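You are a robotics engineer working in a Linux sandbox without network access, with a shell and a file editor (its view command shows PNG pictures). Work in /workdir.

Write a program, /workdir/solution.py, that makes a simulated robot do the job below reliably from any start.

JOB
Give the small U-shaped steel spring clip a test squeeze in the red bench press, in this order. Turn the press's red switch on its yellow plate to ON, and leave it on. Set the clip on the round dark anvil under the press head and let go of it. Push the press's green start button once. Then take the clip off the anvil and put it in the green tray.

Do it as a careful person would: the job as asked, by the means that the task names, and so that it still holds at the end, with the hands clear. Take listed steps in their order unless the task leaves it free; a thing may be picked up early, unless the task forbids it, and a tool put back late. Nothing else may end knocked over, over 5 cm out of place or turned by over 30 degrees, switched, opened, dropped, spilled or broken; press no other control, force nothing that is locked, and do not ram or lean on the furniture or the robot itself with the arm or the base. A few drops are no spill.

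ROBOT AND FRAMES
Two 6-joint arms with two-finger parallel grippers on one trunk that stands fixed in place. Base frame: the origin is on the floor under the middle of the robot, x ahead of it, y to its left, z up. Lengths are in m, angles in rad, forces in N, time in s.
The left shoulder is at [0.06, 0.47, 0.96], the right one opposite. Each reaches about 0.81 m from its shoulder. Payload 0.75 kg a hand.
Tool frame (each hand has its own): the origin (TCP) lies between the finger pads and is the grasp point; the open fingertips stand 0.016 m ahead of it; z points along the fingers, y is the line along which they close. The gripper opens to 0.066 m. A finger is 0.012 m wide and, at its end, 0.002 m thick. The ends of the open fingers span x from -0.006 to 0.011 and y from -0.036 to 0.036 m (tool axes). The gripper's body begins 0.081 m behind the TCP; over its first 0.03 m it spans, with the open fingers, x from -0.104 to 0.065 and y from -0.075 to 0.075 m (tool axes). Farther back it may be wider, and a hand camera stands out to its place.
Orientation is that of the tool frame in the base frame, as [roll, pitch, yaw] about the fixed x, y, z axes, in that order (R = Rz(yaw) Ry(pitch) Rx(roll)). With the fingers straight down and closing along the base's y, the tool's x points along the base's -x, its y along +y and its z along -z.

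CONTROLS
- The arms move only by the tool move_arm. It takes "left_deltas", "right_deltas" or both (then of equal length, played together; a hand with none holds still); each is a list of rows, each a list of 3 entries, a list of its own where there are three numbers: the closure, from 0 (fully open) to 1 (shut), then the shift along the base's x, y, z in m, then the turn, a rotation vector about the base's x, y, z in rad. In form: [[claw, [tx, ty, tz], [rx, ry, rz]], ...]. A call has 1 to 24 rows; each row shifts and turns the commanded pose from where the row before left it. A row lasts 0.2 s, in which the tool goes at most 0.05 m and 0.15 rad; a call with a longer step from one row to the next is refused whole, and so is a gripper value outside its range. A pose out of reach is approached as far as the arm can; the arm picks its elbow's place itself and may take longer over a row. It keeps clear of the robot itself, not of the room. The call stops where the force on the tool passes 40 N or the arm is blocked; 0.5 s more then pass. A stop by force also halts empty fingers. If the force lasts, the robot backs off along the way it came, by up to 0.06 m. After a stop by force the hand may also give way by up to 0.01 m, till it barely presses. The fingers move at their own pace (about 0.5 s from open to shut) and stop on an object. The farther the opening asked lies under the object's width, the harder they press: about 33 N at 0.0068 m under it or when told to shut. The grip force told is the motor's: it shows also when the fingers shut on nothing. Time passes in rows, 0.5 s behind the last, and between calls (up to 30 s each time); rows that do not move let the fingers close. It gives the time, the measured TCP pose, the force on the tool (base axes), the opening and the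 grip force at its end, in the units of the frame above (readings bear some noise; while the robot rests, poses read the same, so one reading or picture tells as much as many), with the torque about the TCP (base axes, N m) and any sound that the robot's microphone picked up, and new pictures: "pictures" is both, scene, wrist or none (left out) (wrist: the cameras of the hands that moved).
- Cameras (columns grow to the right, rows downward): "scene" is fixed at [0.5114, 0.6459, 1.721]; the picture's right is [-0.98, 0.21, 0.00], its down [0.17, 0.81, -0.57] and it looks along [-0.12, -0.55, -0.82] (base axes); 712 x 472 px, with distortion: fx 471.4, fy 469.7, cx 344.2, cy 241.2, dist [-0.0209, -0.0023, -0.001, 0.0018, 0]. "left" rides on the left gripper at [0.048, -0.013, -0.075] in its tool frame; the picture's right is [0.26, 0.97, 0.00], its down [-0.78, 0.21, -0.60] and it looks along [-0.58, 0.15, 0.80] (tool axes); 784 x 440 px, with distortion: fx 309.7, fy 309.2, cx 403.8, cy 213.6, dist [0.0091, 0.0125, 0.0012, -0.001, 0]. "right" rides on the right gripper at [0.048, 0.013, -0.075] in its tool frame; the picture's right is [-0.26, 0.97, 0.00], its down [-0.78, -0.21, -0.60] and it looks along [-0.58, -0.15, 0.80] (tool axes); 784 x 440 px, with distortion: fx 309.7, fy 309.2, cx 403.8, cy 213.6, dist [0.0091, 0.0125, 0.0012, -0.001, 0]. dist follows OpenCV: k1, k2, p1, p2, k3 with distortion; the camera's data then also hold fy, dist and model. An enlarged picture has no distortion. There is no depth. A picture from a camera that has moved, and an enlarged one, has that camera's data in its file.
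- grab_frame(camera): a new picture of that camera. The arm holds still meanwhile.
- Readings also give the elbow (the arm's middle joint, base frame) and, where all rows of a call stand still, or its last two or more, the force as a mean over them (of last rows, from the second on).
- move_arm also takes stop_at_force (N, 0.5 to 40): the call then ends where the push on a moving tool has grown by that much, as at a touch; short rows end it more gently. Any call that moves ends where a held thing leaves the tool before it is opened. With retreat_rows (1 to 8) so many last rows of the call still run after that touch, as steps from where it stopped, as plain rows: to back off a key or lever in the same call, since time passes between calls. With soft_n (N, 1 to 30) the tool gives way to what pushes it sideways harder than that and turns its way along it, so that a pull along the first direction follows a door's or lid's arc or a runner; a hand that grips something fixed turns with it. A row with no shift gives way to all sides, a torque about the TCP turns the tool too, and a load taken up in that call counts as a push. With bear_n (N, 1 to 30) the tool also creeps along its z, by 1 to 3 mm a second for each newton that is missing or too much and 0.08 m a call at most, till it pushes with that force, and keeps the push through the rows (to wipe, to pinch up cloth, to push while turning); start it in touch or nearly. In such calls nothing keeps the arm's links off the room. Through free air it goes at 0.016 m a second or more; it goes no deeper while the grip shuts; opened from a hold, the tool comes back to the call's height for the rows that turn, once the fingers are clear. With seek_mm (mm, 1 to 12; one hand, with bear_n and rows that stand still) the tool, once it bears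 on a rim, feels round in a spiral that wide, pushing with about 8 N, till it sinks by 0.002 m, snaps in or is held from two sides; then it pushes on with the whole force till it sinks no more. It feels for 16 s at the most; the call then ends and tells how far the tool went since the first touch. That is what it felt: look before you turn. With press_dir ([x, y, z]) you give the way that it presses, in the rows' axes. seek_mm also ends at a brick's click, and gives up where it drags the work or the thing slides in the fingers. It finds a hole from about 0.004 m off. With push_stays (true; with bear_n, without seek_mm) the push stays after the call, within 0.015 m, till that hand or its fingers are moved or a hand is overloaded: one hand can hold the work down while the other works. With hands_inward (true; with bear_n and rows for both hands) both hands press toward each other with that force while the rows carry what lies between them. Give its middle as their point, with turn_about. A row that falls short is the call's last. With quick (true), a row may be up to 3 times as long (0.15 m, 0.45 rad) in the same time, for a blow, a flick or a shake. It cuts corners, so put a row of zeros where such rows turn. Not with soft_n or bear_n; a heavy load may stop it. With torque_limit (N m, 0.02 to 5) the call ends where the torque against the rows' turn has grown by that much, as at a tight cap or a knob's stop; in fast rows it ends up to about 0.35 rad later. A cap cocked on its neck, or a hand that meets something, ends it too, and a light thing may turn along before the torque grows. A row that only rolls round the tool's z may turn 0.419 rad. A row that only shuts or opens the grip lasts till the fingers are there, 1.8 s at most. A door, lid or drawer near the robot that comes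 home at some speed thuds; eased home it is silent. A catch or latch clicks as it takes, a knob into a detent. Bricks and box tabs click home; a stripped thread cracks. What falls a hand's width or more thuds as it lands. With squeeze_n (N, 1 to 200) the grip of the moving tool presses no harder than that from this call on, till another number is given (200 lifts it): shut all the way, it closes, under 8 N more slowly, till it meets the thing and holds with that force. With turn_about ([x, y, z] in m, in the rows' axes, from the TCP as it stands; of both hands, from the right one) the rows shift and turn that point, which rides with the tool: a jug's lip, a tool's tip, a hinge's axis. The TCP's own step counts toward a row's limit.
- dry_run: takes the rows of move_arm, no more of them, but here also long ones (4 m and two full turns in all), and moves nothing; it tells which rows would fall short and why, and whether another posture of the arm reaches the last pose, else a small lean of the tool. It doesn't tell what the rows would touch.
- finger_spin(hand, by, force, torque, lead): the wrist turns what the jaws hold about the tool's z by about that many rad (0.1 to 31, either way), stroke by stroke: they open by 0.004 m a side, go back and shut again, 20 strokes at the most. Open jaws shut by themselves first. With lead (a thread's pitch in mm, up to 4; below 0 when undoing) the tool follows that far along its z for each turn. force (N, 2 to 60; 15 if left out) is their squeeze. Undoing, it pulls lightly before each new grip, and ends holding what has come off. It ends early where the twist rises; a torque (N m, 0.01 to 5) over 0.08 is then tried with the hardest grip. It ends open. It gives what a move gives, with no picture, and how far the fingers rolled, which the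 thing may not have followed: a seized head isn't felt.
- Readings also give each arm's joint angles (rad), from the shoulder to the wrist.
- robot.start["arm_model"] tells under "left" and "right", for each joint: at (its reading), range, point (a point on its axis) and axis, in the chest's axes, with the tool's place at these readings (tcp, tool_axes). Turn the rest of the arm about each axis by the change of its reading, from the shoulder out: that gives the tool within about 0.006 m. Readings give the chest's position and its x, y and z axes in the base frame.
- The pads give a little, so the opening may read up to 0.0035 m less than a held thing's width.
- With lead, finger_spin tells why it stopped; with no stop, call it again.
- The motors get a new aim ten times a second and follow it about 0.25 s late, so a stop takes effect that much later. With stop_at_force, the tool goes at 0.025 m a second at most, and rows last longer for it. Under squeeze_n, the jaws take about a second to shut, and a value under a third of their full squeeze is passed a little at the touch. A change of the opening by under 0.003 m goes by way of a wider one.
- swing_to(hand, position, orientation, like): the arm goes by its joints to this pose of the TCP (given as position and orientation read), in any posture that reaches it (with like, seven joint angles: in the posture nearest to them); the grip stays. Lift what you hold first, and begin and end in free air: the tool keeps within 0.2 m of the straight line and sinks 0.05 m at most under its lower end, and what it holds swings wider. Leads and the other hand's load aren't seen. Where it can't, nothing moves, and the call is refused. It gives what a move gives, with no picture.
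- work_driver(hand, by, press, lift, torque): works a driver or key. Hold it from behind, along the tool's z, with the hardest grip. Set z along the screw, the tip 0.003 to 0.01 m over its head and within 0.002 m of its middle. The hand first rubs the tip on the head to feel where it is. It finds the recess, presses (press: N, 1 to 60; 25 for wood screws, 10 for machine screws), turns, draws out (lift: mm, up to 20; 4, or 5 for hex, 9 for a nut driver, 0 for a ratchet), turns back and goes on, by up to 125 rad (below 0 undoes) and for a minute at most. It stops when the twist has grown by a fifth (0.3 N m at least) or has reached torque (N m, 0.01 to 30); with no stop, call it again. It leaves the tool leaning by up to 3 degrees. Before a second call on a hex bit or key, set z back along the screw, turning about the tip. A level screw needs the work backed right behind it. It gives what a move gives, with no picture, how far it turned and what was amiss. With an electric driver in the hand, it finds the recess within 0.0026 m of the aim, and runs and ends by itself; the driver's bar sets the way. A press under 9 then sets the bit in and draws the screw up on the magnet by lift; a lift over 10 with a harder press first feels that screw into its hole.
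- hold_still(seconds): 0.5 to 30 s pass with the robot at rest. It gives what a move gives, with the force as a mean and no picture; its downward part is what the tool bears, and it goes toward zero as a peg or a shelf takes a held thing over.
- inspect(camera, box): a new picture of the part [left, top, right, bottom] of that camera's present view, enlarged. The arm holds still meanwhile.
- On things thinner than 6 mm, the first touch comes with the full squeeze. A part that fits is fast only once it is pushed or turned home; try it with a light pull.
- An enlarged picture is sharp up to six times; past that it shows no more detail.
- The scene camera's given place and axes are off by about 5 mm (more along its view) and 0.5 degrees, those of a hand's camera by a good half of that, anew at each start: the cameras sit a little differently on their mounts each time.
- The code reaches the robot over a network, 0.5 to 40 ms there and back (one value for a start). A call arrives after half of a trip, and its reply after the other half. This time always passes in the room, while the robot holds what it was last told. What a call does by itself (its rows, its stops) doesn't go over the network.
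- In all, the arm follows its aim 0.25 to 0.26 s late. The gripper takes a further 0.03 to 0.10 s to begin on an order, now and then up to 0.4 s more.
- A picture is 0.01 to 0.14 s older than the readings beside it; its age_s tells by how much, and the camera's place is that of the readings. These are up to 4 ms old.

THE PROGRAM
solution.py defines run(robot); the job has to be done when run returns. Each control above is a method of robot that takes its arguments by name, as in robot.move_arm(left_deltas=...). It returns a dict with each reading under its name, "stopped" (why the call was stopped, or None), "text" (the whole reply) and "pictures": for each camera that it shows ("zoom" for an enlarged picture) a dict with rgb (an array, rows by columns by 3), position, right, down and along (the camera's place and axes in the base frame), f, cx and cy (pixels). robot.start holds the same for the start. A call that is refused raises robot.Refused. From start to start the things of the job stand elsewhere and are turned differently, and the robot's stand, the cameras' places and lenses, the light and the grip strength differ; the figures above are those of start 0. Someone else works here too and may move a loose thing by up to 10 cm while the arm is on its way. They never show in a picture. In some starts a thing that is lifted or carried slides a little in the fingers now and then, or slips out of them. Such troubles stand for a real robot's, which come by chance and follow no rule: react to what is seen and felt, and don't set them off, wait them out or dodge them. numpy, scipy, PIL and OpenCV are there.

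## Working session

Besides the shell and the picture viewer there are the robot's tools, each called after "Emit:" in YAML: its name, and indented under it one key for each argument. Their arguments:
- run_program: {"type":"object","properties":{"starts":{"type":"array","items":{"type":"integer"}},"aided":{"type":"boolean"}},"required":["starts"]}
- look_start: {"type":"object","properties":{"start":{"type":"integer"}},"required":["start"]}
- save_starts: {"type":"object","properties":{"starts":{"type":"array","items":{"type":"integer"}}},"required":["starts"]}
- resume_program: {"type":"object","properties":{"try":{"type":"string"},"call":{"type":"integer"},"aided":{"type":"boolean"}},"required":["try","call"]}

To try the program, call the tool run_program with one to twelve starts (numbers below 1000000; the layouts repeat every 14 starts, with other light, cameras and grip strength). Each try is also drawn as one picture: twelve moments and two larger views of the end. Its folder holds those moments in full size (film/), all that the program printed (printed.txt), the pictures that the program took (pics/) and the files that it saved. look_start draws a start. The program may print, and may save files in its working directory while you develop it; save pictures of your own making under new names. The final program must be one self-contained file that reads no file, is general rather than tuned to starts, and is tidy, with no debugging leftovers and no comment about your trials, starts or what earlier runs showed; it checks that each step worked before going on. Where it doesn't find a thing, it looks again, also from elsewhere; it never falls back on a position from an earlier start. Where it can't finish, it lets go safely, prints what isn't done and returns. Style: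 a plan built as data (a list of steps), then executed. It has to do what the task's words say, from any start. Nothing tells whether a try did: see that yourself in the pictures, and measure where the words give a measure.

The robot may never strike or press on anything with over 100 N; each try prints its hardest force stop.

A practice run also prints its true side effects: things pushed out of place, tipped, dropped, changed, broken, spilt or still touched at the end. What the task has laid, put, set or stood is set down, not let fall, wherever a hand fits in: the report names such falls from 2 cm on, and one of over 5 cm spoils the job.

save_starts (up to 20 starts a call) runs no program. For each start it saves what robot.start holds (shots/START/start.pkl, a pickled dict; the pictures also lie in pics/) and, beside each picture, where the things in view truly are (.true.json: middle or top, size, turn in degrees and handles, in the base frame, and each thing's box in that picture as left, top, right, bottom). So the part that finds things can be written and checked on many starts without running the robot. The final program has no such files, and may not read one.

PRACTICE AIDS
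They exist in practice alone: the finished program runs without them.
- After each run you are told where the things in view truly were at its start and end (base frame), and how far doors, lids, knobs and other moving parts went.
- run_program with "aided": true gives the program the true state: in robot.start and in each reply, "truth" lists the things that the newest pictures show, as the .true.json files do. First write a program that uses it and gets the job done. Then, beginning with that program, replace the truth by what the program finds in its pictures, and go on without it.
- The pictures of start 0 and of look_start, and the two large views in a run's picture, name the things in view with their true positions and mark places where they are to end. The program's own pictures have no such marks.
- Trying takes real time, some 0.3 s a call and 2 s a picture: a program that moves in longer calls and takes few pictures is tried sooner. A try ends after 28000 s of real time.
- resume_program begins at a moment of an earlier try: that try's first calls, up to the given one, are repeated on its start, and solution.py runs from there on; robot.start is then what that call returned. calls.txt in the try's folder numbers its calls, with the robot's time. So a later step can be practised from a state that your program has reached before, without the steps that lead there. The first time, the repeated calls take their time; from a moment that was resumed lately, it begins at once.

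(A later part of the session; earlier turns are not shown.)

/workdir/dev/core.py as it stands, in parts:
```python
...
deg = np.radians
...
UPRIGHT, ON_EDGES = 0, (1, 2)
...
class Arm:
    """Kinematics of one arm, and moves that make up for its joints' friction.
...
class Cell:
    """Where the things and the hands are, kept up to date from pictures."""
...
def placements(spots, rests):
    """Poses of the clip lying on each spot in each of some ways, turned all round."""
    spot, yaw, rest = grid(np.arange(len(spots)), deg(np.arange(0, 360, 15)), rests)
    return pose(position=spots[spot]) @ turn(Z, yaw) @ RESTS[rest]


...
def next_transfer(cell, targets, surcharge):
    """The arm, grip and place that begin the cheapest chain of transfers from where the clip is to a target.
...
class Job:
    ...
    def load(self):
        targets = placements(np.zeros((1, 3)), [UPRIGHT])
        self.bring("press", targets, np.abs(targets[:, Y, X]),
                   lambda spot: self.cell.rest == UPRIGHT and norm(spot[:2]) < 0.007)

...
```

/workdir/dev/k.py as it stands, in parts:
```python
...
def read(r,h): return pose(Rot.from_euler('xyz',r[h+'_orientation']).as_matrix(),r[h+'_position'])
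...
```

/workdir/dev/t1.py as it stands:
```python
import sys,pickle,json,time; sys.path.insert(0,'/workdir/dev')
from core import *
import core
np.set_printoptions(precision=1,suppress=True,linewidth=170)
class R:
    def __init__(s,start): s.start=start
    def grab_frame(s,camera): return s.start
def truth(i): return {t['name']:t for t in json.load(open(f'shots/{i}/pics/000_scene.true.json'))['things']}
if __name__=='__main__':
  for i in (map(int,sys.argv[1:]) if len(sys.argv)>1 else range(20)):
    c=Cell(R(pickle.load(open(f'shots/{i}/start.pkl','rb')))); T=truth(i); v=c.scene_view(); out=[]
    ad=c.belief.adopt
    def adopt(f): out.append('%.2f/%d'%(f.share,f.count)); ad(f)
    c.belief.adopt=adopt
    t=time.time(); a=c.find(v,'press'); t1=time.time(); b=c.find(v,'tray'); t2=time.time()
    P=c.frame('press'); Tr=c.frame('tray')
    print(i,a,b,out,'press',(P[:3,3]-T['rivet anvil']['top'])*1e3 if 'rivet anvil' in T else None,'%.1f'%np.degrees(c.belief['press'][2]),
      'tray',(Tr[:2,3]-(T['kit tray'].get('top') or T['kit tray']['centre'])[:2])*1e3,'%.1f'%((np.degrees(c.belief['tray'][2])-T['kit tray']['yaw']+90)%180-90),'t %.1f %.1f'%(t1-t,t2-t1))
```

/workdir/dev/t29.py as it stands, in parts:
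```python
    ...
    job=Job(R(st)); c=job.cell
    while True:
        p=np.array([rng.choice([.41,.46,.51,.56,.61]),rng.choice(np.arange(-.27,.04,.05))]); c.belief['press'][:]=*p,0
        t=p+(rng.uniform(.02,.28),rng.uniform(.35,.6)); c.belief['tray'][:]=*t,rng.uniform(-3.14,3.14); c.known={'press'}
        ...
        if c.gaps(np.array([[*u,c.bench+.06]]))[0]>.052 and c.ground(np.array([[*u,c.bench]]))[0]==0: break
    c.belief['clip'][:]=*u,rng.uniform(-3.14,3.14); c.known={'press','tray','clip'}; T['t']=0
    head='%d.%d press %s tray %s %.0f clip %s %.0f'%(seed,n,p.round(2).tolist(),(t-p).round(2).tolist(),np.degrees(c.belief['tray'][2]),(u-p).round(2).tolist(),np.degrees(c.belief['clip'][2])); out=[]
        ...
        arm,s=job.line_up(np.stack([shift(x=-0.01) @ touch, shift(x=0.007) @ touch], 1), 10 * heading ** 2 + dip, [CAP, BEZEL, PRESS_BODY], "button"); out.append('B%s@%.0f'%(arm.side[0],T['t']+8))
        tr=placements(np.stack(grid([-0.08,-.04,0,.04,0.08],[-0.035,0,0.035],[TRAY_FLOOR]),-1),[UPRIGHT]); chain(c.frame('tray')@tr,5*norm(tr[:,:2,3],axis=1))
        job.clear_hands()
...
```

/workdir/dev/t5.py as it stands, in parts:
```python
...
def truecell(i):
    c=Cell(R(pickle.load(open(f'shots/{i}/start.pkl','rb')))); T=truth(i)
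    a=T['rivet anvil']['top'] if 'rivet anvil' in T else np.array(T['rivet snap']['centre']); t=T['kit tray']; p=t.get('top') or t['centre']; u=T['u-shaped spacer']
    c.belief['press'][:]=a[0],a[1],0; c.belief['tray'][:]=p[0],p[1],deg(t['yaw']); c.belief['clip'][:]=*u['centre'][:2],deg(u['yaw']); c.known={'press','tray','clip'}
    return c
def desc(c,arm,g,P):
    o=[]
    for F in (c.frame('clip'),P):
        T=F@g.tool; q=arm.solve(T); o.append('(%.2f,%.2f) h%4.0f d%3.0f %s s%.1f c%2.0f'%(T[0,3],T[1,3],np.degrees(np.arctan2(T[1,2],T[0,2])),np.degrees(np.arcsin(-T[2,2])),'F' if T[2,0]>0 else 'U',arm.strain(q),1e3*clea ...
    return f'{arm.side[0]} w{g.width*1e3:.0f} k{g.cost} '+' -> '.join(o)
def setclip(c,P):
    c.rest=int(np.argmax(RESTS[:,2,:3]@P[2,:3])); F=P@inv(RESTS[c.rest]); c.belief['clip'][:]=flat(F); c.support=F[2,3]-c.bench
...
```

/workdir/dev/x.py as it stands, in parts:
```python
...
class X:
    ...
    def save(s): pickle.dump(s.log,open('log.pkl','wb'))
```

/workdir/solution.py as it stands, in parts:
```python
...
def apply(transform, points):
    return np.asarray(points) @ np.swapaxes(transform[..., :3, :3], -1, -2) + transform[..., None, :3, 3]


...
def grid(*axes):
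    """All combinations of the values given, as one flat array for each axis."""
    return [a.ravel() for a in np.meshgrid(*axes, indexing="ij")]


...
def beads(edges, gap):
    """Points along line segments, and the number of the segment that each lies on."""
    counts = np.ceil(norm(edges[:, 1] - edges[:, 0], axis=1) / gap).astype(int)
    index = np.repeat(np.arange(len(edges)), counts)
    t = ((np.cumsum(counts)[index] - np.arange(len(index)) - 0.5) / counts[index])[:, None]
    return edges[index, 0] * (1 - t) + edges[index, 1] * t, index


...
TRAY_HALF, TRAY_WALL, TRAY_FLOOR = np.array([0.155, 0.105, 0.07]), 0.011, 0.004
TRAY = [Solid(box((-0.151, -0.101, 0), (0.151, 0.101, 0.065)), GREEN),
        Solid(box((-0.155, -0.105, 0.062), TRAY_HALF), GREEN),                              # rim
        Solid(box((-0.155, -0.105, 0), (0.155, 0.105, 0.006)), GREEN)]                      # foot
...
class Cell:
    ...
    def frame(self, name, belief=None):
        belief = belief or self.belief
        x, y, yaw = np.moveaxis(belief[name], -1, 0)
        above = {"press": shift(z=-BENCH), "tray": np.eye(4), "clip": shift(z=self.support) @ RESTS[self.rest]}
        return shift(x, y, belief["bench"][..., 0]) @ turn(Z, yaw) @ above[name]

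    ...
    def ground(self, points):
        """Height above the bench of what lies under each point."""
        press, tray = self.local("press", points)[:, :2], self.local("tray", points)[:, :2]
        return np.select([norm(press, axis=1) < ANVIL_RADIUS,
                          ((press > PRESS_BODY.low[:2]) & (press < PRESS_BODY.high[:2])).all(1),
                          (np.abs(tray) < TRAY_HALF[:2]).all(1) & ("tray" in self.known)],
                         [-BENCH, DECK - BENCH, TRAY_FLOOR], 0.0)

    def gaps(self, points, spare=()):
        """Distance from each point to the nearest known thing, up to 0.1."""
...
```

```bash
cd /workdir; cp -r parts /tmp/parts_v6; cp solution.py /tmp/solution_v6.py
python3 - <<'E'
s=open('dev/t29.py').read()
a=s.index("    while True:\n        p=np.array"); b=s.index("    c.belief['clip'][:]=*u,rng")
new='''    base=truecell(n%14); what=sys.argv[3]
    while True:
        p=base.belief['press'][:2].copy(); c.belief['press'][:]=*p,0
        ang=rng.uniform(0,6.283); d=rng.uniform(.06,.1)*np.array([np.cos(ang),np.sin(ang)])
        t=base.belief['tray'][:2]+d*(what=='tray'); c.belief['tray'][:]=*t,base.belief['tray'][2]+rng.uniform(-.3,.3)*(what=='tray'); c.known={'press'}
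        if c.gaps(apply(c.frame('tray'),beads(TRAY[1].edges,.02)[0])).min()<.02: continue
        u=base.belief['clip'][:2]+d*(what=='clip'); c.known={'press','tray'}
        if c.gaps(np.array([[*u,c.bench+.06]]))[0]>.04 and c.ground(np.array([[*u,c.bench]]))[0]==0 and u[0]-p[0]>-.18: break
'''
s=s[:a]+new+s[b:]
s=s.replace("np.stack(grid([-0.08,-.04,0,.04,0.08],[-0.035,0,0.035],[TRAY_FLOOR]),-1)","getattr(core,'TRAY_SPOTS',np.stack(grid([-0.08,-.04,0,.04,0.08],[-0.035,0,0.035],[TRAY_FLOOR]),-1))")
open('dev/t30.py','w').write(s)
s=open('dev/t29.py').read()
s=s.replace("np.stack(grid([-0.08,-.04,0,.04,0.08],[-0.035,0,0.035],[TRAY_FLOOR]),-1)","getattr(core,'TRAY_SPOTS',np.stack(grid([-0.08,-.04,0,.04,0.08],[-0.035,0,0.035],[TRAY_FLOOR]),-1))")
open('dev/t29.py','w').write(s)
E
(timeout 560 python3 dev/t30.py 1 56 tray > /tmp/t30_tray.txt 2>&1 &) ; timeout 560 python3 dev/t30.py 2 56 clip > /tmp/t30_clip.txt 2>&1; sleep 5; wc -l /tmp/t30_*.txt; grep -h -E "TROUBLE|Error" /tmp/t30_*.txt
```

```text
   56 /tmp/t30_clip.txt
   56 /tmp/t30_tray.txt
  112 total
2.26 press [0.51, -0.22] tray [0.03, 0.42] 51 clip [0.09, 0.16] 51 | Sr TROUBLE there is no way to move the clip on from where it is
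```

```bash
cd /workdir; cat > dev/t31.py <<'E'
from t5 import *
import core
st=pickle.load(open('shots/0/start.pkl','rb'))
cases=[((.61,-.22),(.08,.51,110),(.06,.19,-6)),((.56,-.27),(.21,.36,72),None),((.51,-.22),(.03,.42,51),(.09,.16,51))]
def mk(lim):
    def strain(self,q):
        room = np.stack([np.minimum(q - self.low, self.high - q).min(-1) - 0.13,
                         q[..., 2] - self.lean - 0.38, q[..., 4] - 0.22, 1.75 - np.abs(q[..., 0])], -1)
        cost = (np.maximum(1 - room / (0.3, 0.4, 0.55, 0.1), 0) ** 2 * (1, 2.5, 3, 1)).sum(-1)
        return np.where((room > (0,lim-0.38,0,0)).all(-1), cost, np.inf)
    return strain
for lim in (.38,.25,.15):
  Arm.strain=mk(lim)
  for p,t,u in cases:
    c=Cell(R(st)); c.belief['press'][:]=*p,0; c.belief['tray'][:]=p[0]+t[0],p[1]+t[1],deg(t[2]); c.known={'press','tray','clip'}
    anv=placements(np.zeros((1,3)),[UPRIGHT])
    for name,sp in (('narrow',grid([-0.08,-.04,0,.04,0.08],[-0.035,0,0.035],[TRAY_FLOOR])),('wide',grid([-.11,-0.08,-.04,0,.04,0.08,.11],[-.06,-0.03,0,0.03,.06],[TRAY_FLOOR]))):
        tr=placements(np.stack(sp,-1),[UPRIGHT])
        if u: c.rest=0;c.support=0;c.belief['clip'][:]=p[0]+u[0],p[1]+u[1],deg(u[2]); tg,su=c.frame('press')@anv,np.abs(anv[:,1,0])
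        else: setclip(c,c.frame('press')@anv[0]); tg,su=c.frame('tray')@tr,5*norm(tr[:,:2,3],axis=1)
        print(lim,p,name)
        for k in range(5):
            t0=time.process_time()
            try: arm,g,P=next_transfer(c,tg,su)
            except Trouble as e: print('  ',e); break
            print('  ',desc(c,arm,g,P),'t %.1f'%(time.process_time()-t0)); setclip(c,P)
            if (np.abs(tg-P).max((1,2))<1e-6).any(): break
        if u: break
a=c.arms[0]; print(a.upper,a.fore,a.hand,a.lean)
E
python3 dev/t31.py
```

```text
0.38 (0.61, -0.22) narrow
   there is no way to move the clip on from where it is
0.38 (0.56, -0.27) narrow
   there is no way to move the clip on from where it is
0.38 (0.56, -0.27) wide
   there is no way to move the clip on from where it is
0.38 (0.51, -0.22) narrow
   there is no way to move the clip on from where it is
0.25 (0.61, -0.22) narrow
   there is no way to move the clip on from where it is
0.25 (0.56, -0.27) narrow
   there is no way to move the clip on from where it is
0.25 (0.56, -0.27) wide
   there is no way to move the clip on from where it is
0.25 (0.51, -0.22) narrow
   there is no way to move the clip on from where it is
0.15 (0.61, -0.22) narrow
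   there is no way to move the clip on from where it is
0.15 (0.56, -0.27) narrow
   there is no way to move the clip on from where it is
0.15 (0.56, -0.27) wide
   there is no way to move the clip on from where it is
0.15 (0.51, -0.22) narrow
   there is no way to move the clip on from where it is
0.30584121697377553 0.29999474995406167 0.19971627374853557 0.1960389210255714
```

Emit:
run_program:
  starts: [106,107,108,109,110,111]
  aided: false

```text
start 106: the program ran to its end; ended at 508 s after 277 calls; force stops 3, the hardest at 40 N; side effects: none; picture: runs/027_start106/film.png
truly, at the start (base frame, m): rivet press power switch middle [0.447, -0.005, 0.9], turned to 0.0 degrees (shut 0.0, open 90.0); u-shaped spacer middle [0.46, 0.218, 0.881], turned -1.0 degrees; rivet anvil top [0.56, -0.07, 0.96], turned -90.0 degrees; rivet press start button middle [0.453, -0.075, 0.893], slid to -0.0 (shut 0.0, open 0.004); kit tray top [0.604, 0.487, 0.864], turned -116.0 degrees; rivet snap middle [0.56, -0.07, 1.101], slid to 0.0 (shut 0.0, open 0.054)
truly, at the end (base frame, m): rivet press power switch middle [0.447, -0.005, 0.9], turned to 88.8 degrees (shut 0.0, open 90.0); u-shaped spacer middle [0.618, 0.521, 0.885], turned -116.0 degrees; rivet anvil top [0.56, -0.07, 0.96], turned -90.0 degrees; rivet press start button middle [0.453, -0.075, 0.893], slid to -0.0 (shut 0.0, open 0.004); kit tray top [0.604, 0.487, 0.864], turned -117.0 degrees
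truly, parts that move: rivet press power switch turns from 0 (shut) to 90 (open) degrees: 0 at the start, 0 to 90 on the way, 88.8 at the end; rivet press start button slides from 0 (shut) to 4 (open) mm: -0 at the start, -0 to 4 on the way, -0 at the end; rivet snap slides from 0 (shut) to 54 (open) mm: 0 at the start, 0 to 52.3 on the way, 0 at the end; hinge leaves drawer slides from 0 (shut) to 368 (open) mm: 0 at the start, 0 to 0 on the way, 0 at the end; u bolts drawer slides from 0 (shut) to 368 (open) mm: 0 at the start, 0 to 0 on the way, 0 at the end
Trouble, trying to set the clip on the anvil: the left arm was stopped in row 9 (left hand): the held thing left the tool; the commanded pose is now the measured one.
Trouble, trying to set the clip on the anvil: the right arm was stopped in row 10 (right hand): the held thing left the tool; the commanded pose is now the measured one.
Trouble, trying to set the clip on the anvil: the left arm was stopped in row 12 (left hand): the held thing left the tool; the commanded pose is now the measured one.
Trouble, trying to set the clip on the anvil: the left arm was stopped in row 12 (left hand): the held thing left the tool; the commanded pose is now the measured one.
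Trouble, trying to set the clip on the anvil: there is no way to set the clip down as it is held.
Trouble, trying to set the clip on the anvil: the right arm was stopped in row 8 (right hand): the held thing left the tool; the commanded pose is now the measured one.
Trouble, trying to put the clip in the tray: the left arm was stopped in row 7 (left hand): the force on the tool passed its limit at 40 N (the readings are from after the stop); the commanded pose is now the measured one.
Trouble, trying to put the clip in the tray: the left arm was stopped in row 8 (left hand): the force on the tool passed its limit at 40 N (the readings are from after the stop); the commanded pose is now the measured one.
Trouble, trying to put the clip in the tray: the left arm was stopped in row 7 (left hand): the force on the tool passed its limit at 40 N (the readings are from after the stop); the commanded pose is now the measured one.
Done.

start 107: the program ran to its end; ended at 210 s after 127 calls; force stops 0; side effects: none; picture: runs/027_start107/film.png
truly, at the start (base frame, m): rivet press power switch middle [0.397, -0.055, 0.9], turned to 0.0 degrees (shut 0.0, open 90.0); u-shaped spacer middle [0.458, 0.084, 0.881], turned 132.0 degrees; rivet anvil top [0.51, -0.12, 0.96], turned -90.0 degrees; rivet press start button middle [0.403, -0.125, 0.893], slid to -0.0 (shut 0.0, open 0.004); kit tray top [0.737, 0.316, 0.864], turned 146.0 degrees; rivet snap middle [0.51, -0.12, 1.101], slid to 0.0 (shut 0.0, open 0.054)
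truly, at the end (base frame, m): rivet press power switch middle [0.397, -0.055, 0.9], turned to 90.0 degrees (shut 0.0, open 90.0); u-shaped spacer middle [0.738, 0.317, 0.885], turned 147.0 degrees; rivet anvil top [0.51, -0.12, 0.96], turned -90.0 degrees; rivet press start button middle [0.403, -0.125, 0.893], slid to -0.0 (shut 0.0, open 0.004); kit tray top [0.737, 0.316, 0.864], turned 146.0 degrees; rivet snap middle [0.51, -0.12, 1.101], slid to 0.0 (shut 0.0, open 0.054)
truly, parts that move: rivet press power switch turns from 0 (shut) to 90 (open) degrees: 0 at the start, 0 to 90 on the way, 90 at the end; rivet press start button slides from 0 (shut) to 4 (open) mm: -0 at the start, -0 to 4 on the way, -0 at the end; rivet snap slides from 0 (shut) to 54 (open) mm: 0 at the start, 0 to 52.3 on the way, 0 at the end; hinge leaves drawer slides from 0 (shut) to 368 (open) mm: 0 at the start, 0 to 0 on the way, 0 at the end; u bolts drawer slides from 0 (shut) to 368 (open) mm: 0 at the start, 0 to 0 on the way, 0 at the end
Done.

start 108: the program ran to its end; ended at 215 s after 132 calls; force stops 0; side effects: none; picture: runs/027_start108/film.png
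truly, at the start (base frame, m): rivet press power switch middle [0.397, -0.155, 0.9], turned to 0.0 degrees (shut 0.0, open 90.0); u-shaped spacer middle [0.38, 0.179, 0.881], turned -69.0 degrees; rivet anvil top [0.51, -0.22, 0.96], turned -90.0 degrees; rivet press start button middle [0.403, -0.225, 0.893], slid to -0.0 (shut 0.0, open 0.004); rivet snap middle [0.51, -0.22, 1.101], slid to 0.0 (shut 0.0, open 0.054)
truly, at the end (base frame, m): rivet press power switch middle [0.397, -0.155, 0.9], turned to 90.0 degrees (shut 0.0, open 90.0); u-shaped spacer middle [0.758, 0.297, 0.885], turned -24.0 degrees; rivet anvil top [0.51, -0.22, 0.96], turned -90.0 degrees; rivet press start button middle [0.403, -0.225, 0.893], slid to -0.0 (shut 0.0, open 0.004); kit tray top [0.757, 0.294, 0.864], turned -54.0 degrees; rivet snap middle [0.51, -0.22, 1.101], slid to 0.0 (shut 0.0, open 0.054)
truly, parts that move: rivet press power switch turns from 0 (shut) to 90 (open) degrees: 0 at the start, 0 to 90 on the way, 90 at the end; rivet press start button slides from 0 (shut) to 4 (open) mm: -0 at the start, -0 to 4 on the way, -0 at the end; rivet snap slides from 0 (shut) to 54 (open) mm: 0 at the start, 0 to 52.3 on the way, 0 at the end; hinge leaves drawer slides from 0 (shut) to 368 (open) mm: 0 at the start, 0 to 0 on the way, 0 at the end; u bolts drawer slides from 0 (shut) to 368 (open) mm: 0 at the start, 0 to 0 on the way, 0 at the end
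Done.

start 109: the program ran to its end; ended at 259 s after 158 calls; force stops 0; side effects: none; picture: runs/027_start109/film.png
truly, at the start (base frame, m): rivet press power switch middle [0.397, -0.105, 0.9], turned to 0.0 degrees (shut 0.0, open 90.0); u-shaped spacer middle [0.563, 0.146, 0.881], turned -26.0 degrees; rivet anvil top [0.51, -0.17, 0.96], turned -90.0 degrees; rivet press start button middle [0.403, -0.175, 0.893], slid to -0.0 (shut 0.0, open 0.004); kit tray top [0.773, 0.32, 0.864], turned 0.0 degrees; rivet snap middle [0.51, -0.17, 1.101], slid to 0.0 (shut 0.0, open 0.054)
truly, at the end (base frame, m): rivet press power switch middle [0.397, -0.105, 0.9], turned to 90.0 degrees (shut 0.0, open 90.0); u-shaped spacer middle [0.731, 0.363, 0.885], turned 15.0 degrees; rivet anvil top [0.51, -0.17, 0.96], turned -90.0 degrees; rivet press start button middle [0.403, -0.175, 0.893], slid to -0.0 (shut 0.0, open 0.004); kit tray top [0.773, 0.32, 0.864], turned 0.0 degrees; rivet snap middle [0.51, -0.17, 1.101], slid to 0.0 (shut 0.0, open 0.054)
truly, parts that move: rivet press power switch turns from 0 (shut) to 90 (open) degrees: 0 at the start, 0 to 90 on the way, 90 at the end; rivet press start button slides from 0 (shut) to 4 (open) mm: -0 at the start, -0 to 4 on the way, -0 at the end; rivet snap slides from 0 (shut) to 54 (open) mm: 0 at the start, 0 to 52.3 on the way, 0 at the end; hinge leaves drawer slides from 0 (shut) to 368 (open) mm: 0 at the start, 0 to 0 on the way, 0 at the end; u bolts drawer slides from 0 (shut) to 368 (open) mm: 0 at the start, 0 to 0 on the way, 0 at the end
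Trouble, trying to put the clip in the tray: the right arm was stopped in row 11 (right hand): the held thing left the tool; the commanded pose is now the measured one.
Trouble, trying to put the clip in the tray: the left arm was stopped in row 11 (left hand): the held thing left the tool; the commanded pose is now the measured one.
Done.

start 110: the program ran to its end; ended at 210 s after 130 calls; force stops 0; side effects: none; picture: runs/027_start110/film.png
truly, at the start (base frame, m): rivet press power switch middle [0.397, -0.155, 0.9], turned to 0.0 degrees (shut 0.0, open 90.0); u-shaped spacer middle [0.508, -0.041, 0.881], turned -50.0 degrees; rivet anvil top [0.51, -0.22, 0.96], turned -90.0 degrees; rivet press start button middle [0.403, -0.225, 0.893], slid to -0.0 (shut 0.0, open 0.004); kit tray top [0.544, 0.201, 0.864], turned 51.0 degrees; rivet snap middle [0.51, -0.22, 1.101], slid to 0.0 (shut 0.0, open 0.054); kit tray middle [0.544, 0.201, 0.895], turned 51.0 degrees; paint rag middle [0.423, 0.822, 0.878]
truly, at the end (base frame, m): rivet press power switch middle [0.397, -0.155, 0.9], turned to 90.0 degrees (shut 0.0, open 90.0); u-shaped spacer middle [0.55, 0.195, 0.885], turned -39.0 degrees; rivet anvil top [0.51, -0.22, 0.96], turned -90.0 degrees; rivet press start button middle [0.403, -0.225, 0.893], slid to -0.0 (shut 0.0, open 0.004); kit tray top [0.544, 0.201, 0.864], turned 51.0 degrees; rivet snap middle [0.51, -0.22, 1.101], slid to 0.0 (shut 0.0, open 0.054)
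truly, parts that move: rivet press power switch turns from 0 (shut) to 90 (open) degrees: 0 at the start, 0 to 90 on the way, 90 at the end; rivet press start button slides from 0 (shut) to 4 (open) mm: -0 at the start, -0 to 4 on the way, -0 at the end; rivet snap slides from 0 (shut) to 54 (open) mm: 0 at the start, 0 to 52.3 on the way, 0 at the end; hinge leaves drawer slides from 0 (shut) to 368 (open) mm: 0 at the start, 0 to 0 on the way, 0 at the end; u bolts drawer slides from 0 (shut) to 368 (open) mm: 0 at the start, 0 to 0 on the way, 0 at the end
Done.

start 111: the program ran to its end; ended at 218 s after 130 calls; force stops 0; side effects: none; picture: runs/027_start111/film.png
truly, at the start (base frame, m): rivet press power switch middle [0.397, -0.055, 0.9], turned to 0.0 degrees (shut 0.0, open 90.0); u-shaped spacer middle [0.362, 0.175, 0.881], turned -116.0 degrees; rivet anvil top [0.51, -0.12, 0.96], turned -90.0 degrees; rivet press start button middle [0.403, -0.125, 0.893], slid to -0.0 (shut 0.0, open 0.004); kit tray top [0.64, 0.369, 0.864], turned 97.0 degrees; rivet snap middle [0.51, -0.12, 1.101], slid to 0.0 (shut 0.0, open 0.054)
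truly, at the end (base frame, m): rivet press power switch middle [0.397, -0.055, 0.9], turned to 90.0 degrees (shut 0.0, open 90.0); u-shaped spacer middle [0.642, 0.365, 0.885], turned -8.0 degrees; rivet anvil top [0.51, -0.12, 0.96], turned -90.0 degrees; rivet press start button middle [0.403, -0.125, 0.893], slid to -0.0 (shut 0.0, open 0.004); kit tray top [0.64, 0.369, 0.864], turned 97.0 degrees
truly, parts that move: rivet press power switch turns from 0 (shut) to 90 (open) degrees: 0 at the start, 0 to 90 on the way, 90 at the end; rivet press start button slides from 0 (shut) to 4 (open) mm: -0 at the start, -0 to 4 on the way, -0 at the end; rivet snap slides from 0 (shut) to 54 (open) mm: 0 at the start, 0 to 52.3 on the way, 0 at the end; hinge leaves drawer slides from 0 (shut) to 368 (open) mm: 0 at the start, 0 to 0 on the way, 0 at the end; u bolts drawer slides from 0 (shut) to 368 (open) mm: 0 at the start, 0 to 0 on the way, 0 at the end
Done.
```

View /workdir/runs/027_start106/film.png

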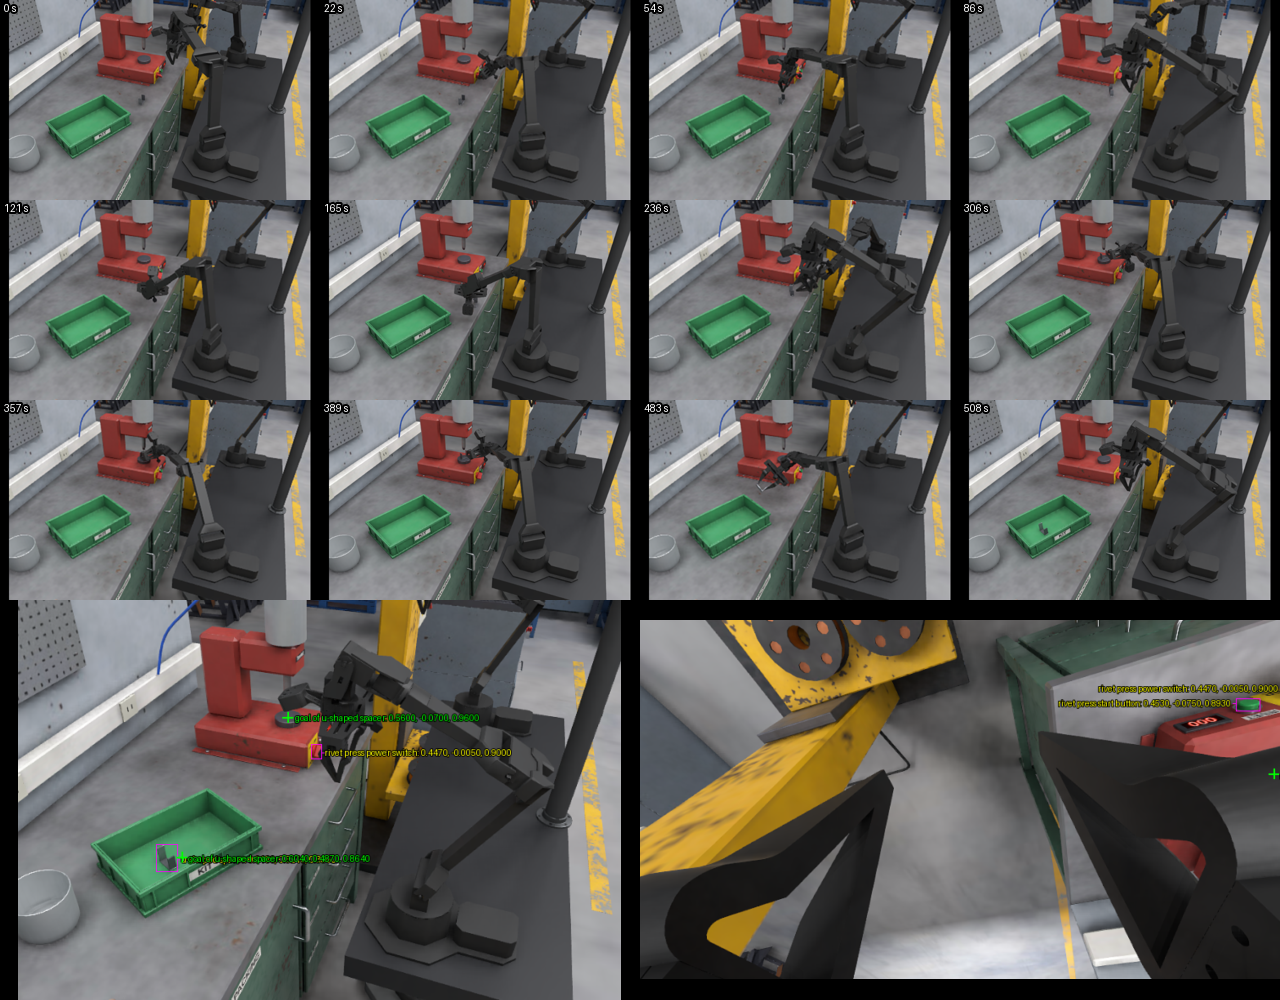

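```bash
cd /workdir; awk '{printf "%s:%s:%s ", $1,$2,substr($4,1,4)} END{print ""}' runs/027_start106/calls.txt; ls runs/027_start106/pics | grep png | tr '\n' ' '; cat dev/pv.py; cat dev/foot.py
```

```text
1:0.2:grab 2:3.3:move 3:6.5:move 4:6.5:grab 5:7.5:grab 6:7.7:insp 7:9.8:insp 8:14.9:move 9:15.0:grab 10:17.4:move 11:17.5:grab 12:19.3:move 13:22.2:move 14:23.4:move 15:24.3:move 16:25.6:move 17:26.8:move 18:27.7:move 19:29.0:move 20:30.3:move 21:30.4:grab 22:30.8:grab 23:32.6:move 24:35.0:move 25:35.9:move 26:35.9:grab 27:39.2:move 28:39.2:grab 29:42.0:move 30:43.1:move 31:45.2:move 32:46.2:move 33:48.3:move 34:48.4:grab 35:48.5:grab 36:48.6:insp 37:49.9:insp 38:52.6:move 39:53.5:move 40:53.5:grab 41:56.2:move 42:56.2:grab 43:59.5:move 44:60.3:move 45:61.9:move 46:64.8:move 47:67.3:move 48:67.4:grab 49:69.2:move 50:69.2:grab 51:71.2:move 52:72.1:move 53:74.0:move 54:77.0:move 55:77.0:grab 56:78.4:grab 57:82.5:move 58:85.8:move 59:85.9:grab 60:88.7:move 61:89.8:move 62:89.8:grab 63:93.3:move 64:93.3:grab 65:96.5:move 66:97.7:move 67:101.0:move 68:103.8:move 69:104.7:move 70:106.0:move 71:106.0:grab 72:106.2:grab 73:106.3:insp 74:108.6:insp 75:114.3:move 76:119.6:move 77:120.8:move 78:120.8:grab 79:124.0:move 80:124.0:grab 81:126.3:move 82:127.8:move 83:129.0:move 84:132.1:move 85:133.0:move 86:134.3:move 87:134.4:grab 88:134.5:grab 89:140.5:move 90:140.5:grab 91:140.8:insp 92:143.6:insp 93:150.6:move 94:150.7:grab 95:153.8:move 96:153.9:grab 97:156.0:move 98:157.7:move 99:158.8:move 100:162.1:move 101:163.0:move 102:164.3:move 103:164.4:grab 104:164.5:grab 105:170.1:move 106:170.2:grab 107:170.4:insp 108:172.6:insp 109:179.1:move 110:180.4:move 111:180.4:grab 112:183.6:move 113:183.6:grab 114:186.0:move 115:187.5:move 116:188.6:move 117:191.6:move 118:195.2:move 119:199.3:move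 120:203.5:move 121:207.4:move 122:208.3:move 123:208.3:grab 124:210.8:move 125:210.8:grab 126:212.6:move 127:213.5:move 128:215.5:move 129:218.4:move 130:220.6:move 131:220.6:grab 132:221.6:grab 133:226.7:move 134:231.6:move 135:233.2:move 136:233.2:grab 137:235.9:move 138:235.9:grab 139:238.7:move 140:240.3:move 141:243.5:move 142:246.4:move 143:247.5:move 144:247.5:grab 145:249.2:move 146:251.9:move 147:252.0:grab 148:254.7:move 149:255.7:move 150:257.0:move 151:257.0:grab 152:257.2:grab 153:257.3:insp 154:259.2:insp 155:262.6:move 156:266.3:move 157:271.2:move 158:272.3:move 159:272.3:grab 160:275.9:move 161:275.9:grab 162:278.9:move 163:280.0:move 164:282.9:move 165:287.1:move 166:291.0:move 167:292.3:move 168:292.3:grab 169:295.4:move 170:295.4:grab 171:298.1:move 172:299.3:move 173:301.2:move 174:304.6:move 175:304.6:grab 176:305.9:grab 177:310.4:move 178:314.1:move 179:318.6:move 180:319.6:move 181:319.6:grab 182:321.2:move 183:324.2:move 184:324.9:move 185:326.0:move 186:327.4:move 187:328.7:move 188:328.7:grab 189:336.0:hold 190:336.0:grab 191:336.4:grab 192:339.7:move 193:343.9:move 194:349.1:move 195:350.4:move 196:350.4:grab 197:353.8:move 198:353.8:grab 199:357.1:move 200:360.6:move 201:360.6:grab 202:363.6:move 203:363.6:grab 204:367.0:move 205:367.1:grab 206:371.0:move 207:374.6:move 208:374.6:grab 209:377.6:move 210:378.3:move 211:378.3:grab 212:381.6:move 213:381.6:grab 214:385.2:move 215:388.8:move 216:388.8:grab 217:393.6:move 218:397.1:move 219:400.5:move 220:401.4:move 221:402.7:move 222:402.8:grab 223:406.3:move 224:407.6:move 225:408.9:move 226:410.3:move 227:411.8:move 228:411.8:grab 229:415.3:move 230:416.4:move 231:417.6:move 232:418.7:move 233:419.8:move 234:421.4:move 235:425.4:move 236:427.6:move 237:432.0:move 238:436.5:move 239:440.6:move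 240:442.2:move 241:442.2:grab 242:444.7:move 243:444.8:grab 244:446.7:move 245:447.4:move 246:448.1:move 247:449.1:move 248:451.0:move 249:454.0:move 250:454.0:grab 251:455.4:grab 252:457.9:move 253:461.5:move 254:464.8:move 255:466.1:move 256:466.1:grab 257:469.4:move 258:469.4:grab 259:472.5:move 260:473.2:move 261:474.8:move 262:477.8:move 263:483.2:move 264:487.3:move 265:491.6:move 266:493.4:move 267:493.4:grab 268:493.5:grab 269:496.0:move 270:496.0:grab 271:497.9:move 272:498.8:move 273:500.4:move 274:503.3:move 275:503.3:grab 276:504.3:grab 277:508.0:move 
000_left.png 000_right.png 000_scene.png 001_scene.png 005_scene.png 006_scene.png 007_zoom.png 008_zoom.png 011_left.png 013_left.png 025_left.png 026_scene.png 031_left.png 033_left.png 041_scene.png 042_scene.png 043_zoom.png 044_zoom.png 048_left.png 050_left.png 058_left.png 060_left.png 067_left.png 068_scene.png 072_right.png 075_right.png 078_right.png 086_scene.png 087_scene.png 088_zoom.png 089_zoom.png 095_left.png 097_left.png 105_scene.png 106_scene.png 108_left.png 109_zoom.png 110_zoom.png 113_left.png 116_left.png 124_scene.png 125_scene.png 127_left.png 128_zoom.png 129_zoom.png 133_left.png 135_left.png 147_left.png 150_left.png 156_left.png 157_scene.png 161_right.png 164_right.png 170_right.png 174_scene.png 178_scene.png 179_scene.png 180_zoom.png 181_zoom.png 187_left.png 189_left.png 197_left.png 199_left.png 205_left.png 206_scene.png 211_right.png 219_right.png 221_right.png 222_scene.png 227_left.png 229_left.png 233_scene.png 235_left.png 237_left.png 240_scene.png 243_left.png 245_left.png 248_scene.png 254_left.png 261_left.png 275_left.png 277_left.png 284_left.png 285_scene.png 290_left.png 292_left.png 302_scene.png 303_left.png 305_left.png 310_left.png 311_scene.png import sys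,glob
from PIL import Image
ims=[]
for spec in sys.argv[3:]:
    run,nos=spec.split(':'); fs=sorted(f for f in glob.glob(f'/workdir/runs/{run}/pics/*') if not f.endswith('json') and '/000_' not in f)
    ims+=[Image.open(fs[int(n)-1]).convert('RGB') for n in nos.split(',')]
cols,scale=int(sys.argv[1]),float(sys.argv[2])
w=int(max(i.size[0] for i in ims)*scale);h=int(max(i.size[1] for i in ims)*scale)
M=Image.new('RGB',(w*cols,h*((len(ims)+cols-1)//cols)))
for k,i in enumerate(ims): M.paste(i.resize((int(i.size[0]*scale),int(i.size[1]*scale)),Image.LANCZOS),((k%cols)*w,(k//cols)*h))
M.save('/tmp/v.png')


# ==== development footer
import sys as _sys
_sys.path.insert(0, "/workdir/dev")
import spy as _spy
_run = run
def run(robot):
    _spy.go(globals(), _run, robot)
```

```bash
cd /workdir; cat > dev/pn.py <<'E'
import sys,glob
from PIL import Image,ImageDraw
cols,scale,run=int(sys.argv[1]),float(sys.argv[2]),sys.argv[3]
ims=[]
for n in sys.argv[4].split(','):
    f=[f for f in glob.glob(f'/workdir/runs/{run}/pics/{int(n):03d}_*.png')][0]; i=Image.open(f).convert('RGB'); i=i.resize((int(784*scale),int(784*scale*i.size[1]/i.size[0])),Image.LANCZOS); ImageDraw.Draw(i).text((3,3),f.split('/')[-1],fill=(255,255,0)); ims.append(i)
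w=ims[0].size[0];h=int(440*scale)
M=Image.new('RGB',(w*cols,h*((len(ims)+cols-1)//cols)))
for k,i in enumerate(ims): M.paste(i,((k%cols)*w,(k//cols)*h))
M.save('/tmp/v.png')
E
python3 dev/pn.py 3 0.6 027_start106 33,44,50,67,78,89,97,110,116,129,135,156
```

```text
(no output)
```

View /tmp/v.png

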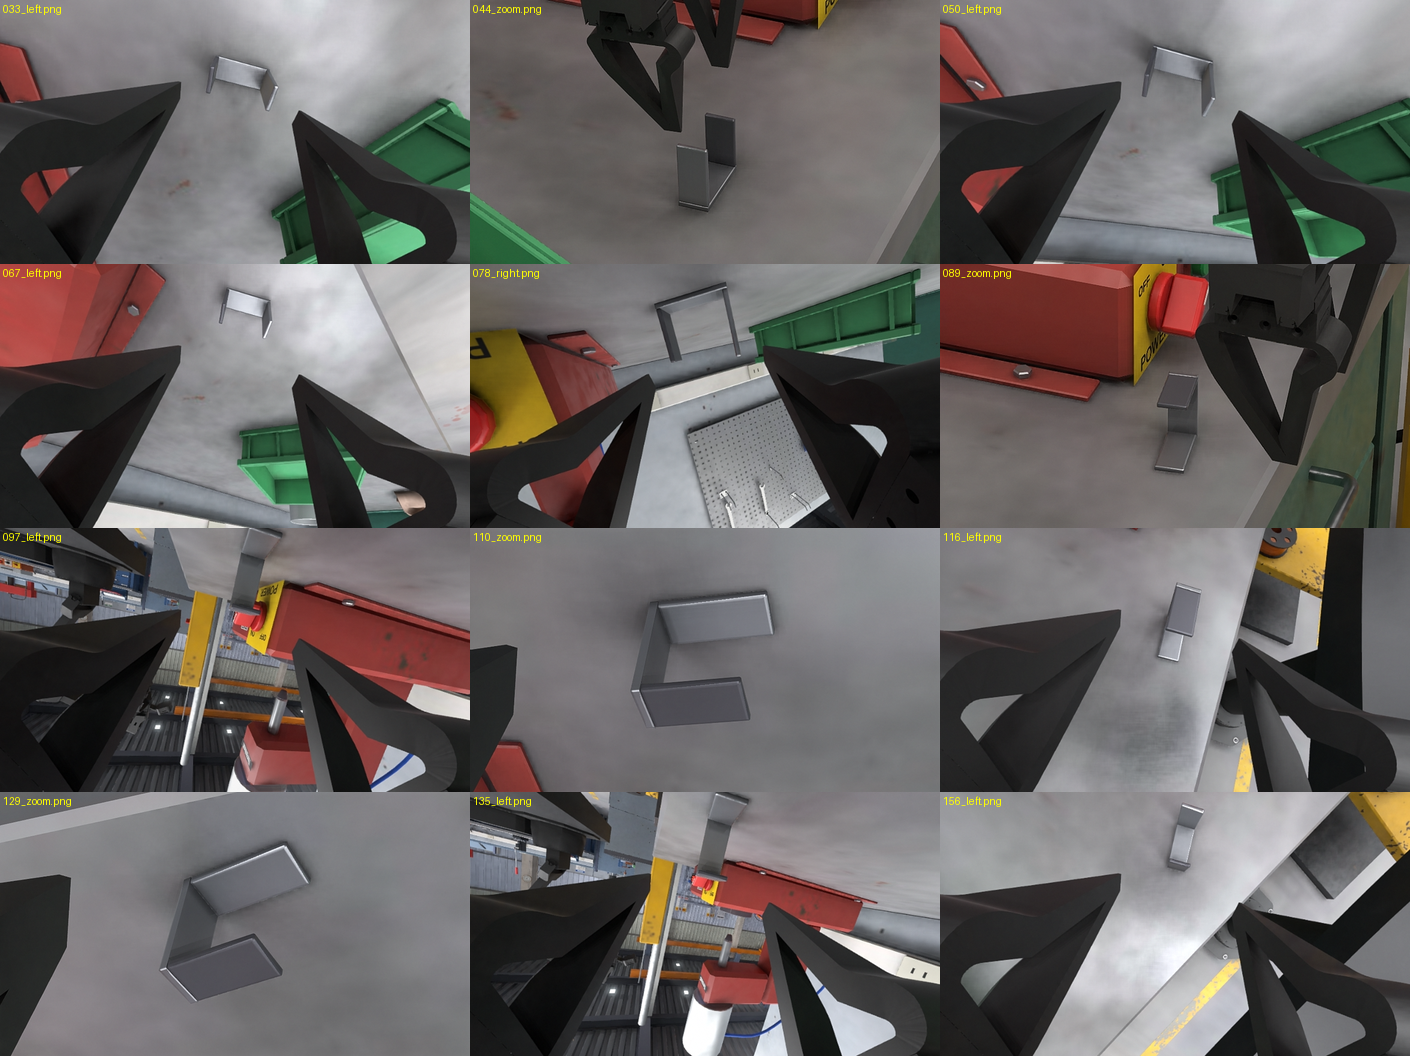

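```bash
cd /workdir; python3 dev/pn.py 3 0.6 027_start106 174,181,205,219,221,229,235,237,243,245,254,261; ls dev; cat dev/foot2.py dev/foot3.py | head -80
```

```text
__pycache__
ba.py
build.sh
cal.pkl
core.py
dr.py
ed.py
fit1.py
fit2.py
fit3.py
fit4.py
foot.py
foot2.py
foot3.py
foot4.py
foot5.py
k.py
lint.py
mont.py
pn.py
pv.py
queue.txt
replay.py
shape.py
spy.py
t1.py
t10.py
t11.py
t12.py
t13.py
t14.py
t15.py
t16.py
t17.py
t18.py
t19.py
t2.py
t20.py
t21.py
t22.py
t23.py
t24.py
t25.py
t26.py
t27.py
t28.py
t29.py
t3.py
t30.py
t31.py
t4.py
t5.py
t6.py
t7.py
t8.py
t9.py
tb.py
v.py
x.py

def _watch(job):
    arm = job.active
    for _ in range(9):
        job.robot.hold_still(seconds=1.0)
        job.look_at_press(arm)
PLAN[4:] = [("watch", _watch)]


# ==== development footer
import sys as _sys
_sys.path.insert(0, "/workdir/dev")
import spy as _spy
_run = run
def run(robot):
    _spy.go(globals(), _run, robot)


# ==== experiment footer
import sys as _sys
_sys.path.insert(0, "/workdir/dev")
import spy as _spy
_T={}
def _again(job):
    job.started=False; job.start_press()
def _until(t,key=None):
    def f(job):
        while True:
            now=job.robot.hold_still(seconds=0.5)["clock"]; left=t+_T.get(key,0)-now
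            if left<1: return
            job.robot.hold_still(seconds=min(30,left))
    return f
def _mark(job): _T['on']=job.robot.hold_still(seconds=0.5)["clock"]-4
def _quick(job):
    job.started=False; job.start_press()
_P=list(PLAN)
def run(robot,_run=run):
    late=robot.start["right_position"][1]<-0.4
    PLAN[:]=[_P[0]]+([("w",_until(380))] if late else [])+[_P[1],("mark",_mark),("push",_again)]
    for t in ((215,235,255,290) if late else (222,242,262,282,302,322)): PLAN.extend([("w",_until(t-7,'on')),("push",_again)])
    _spy.go(globals(), _run, robot)
```

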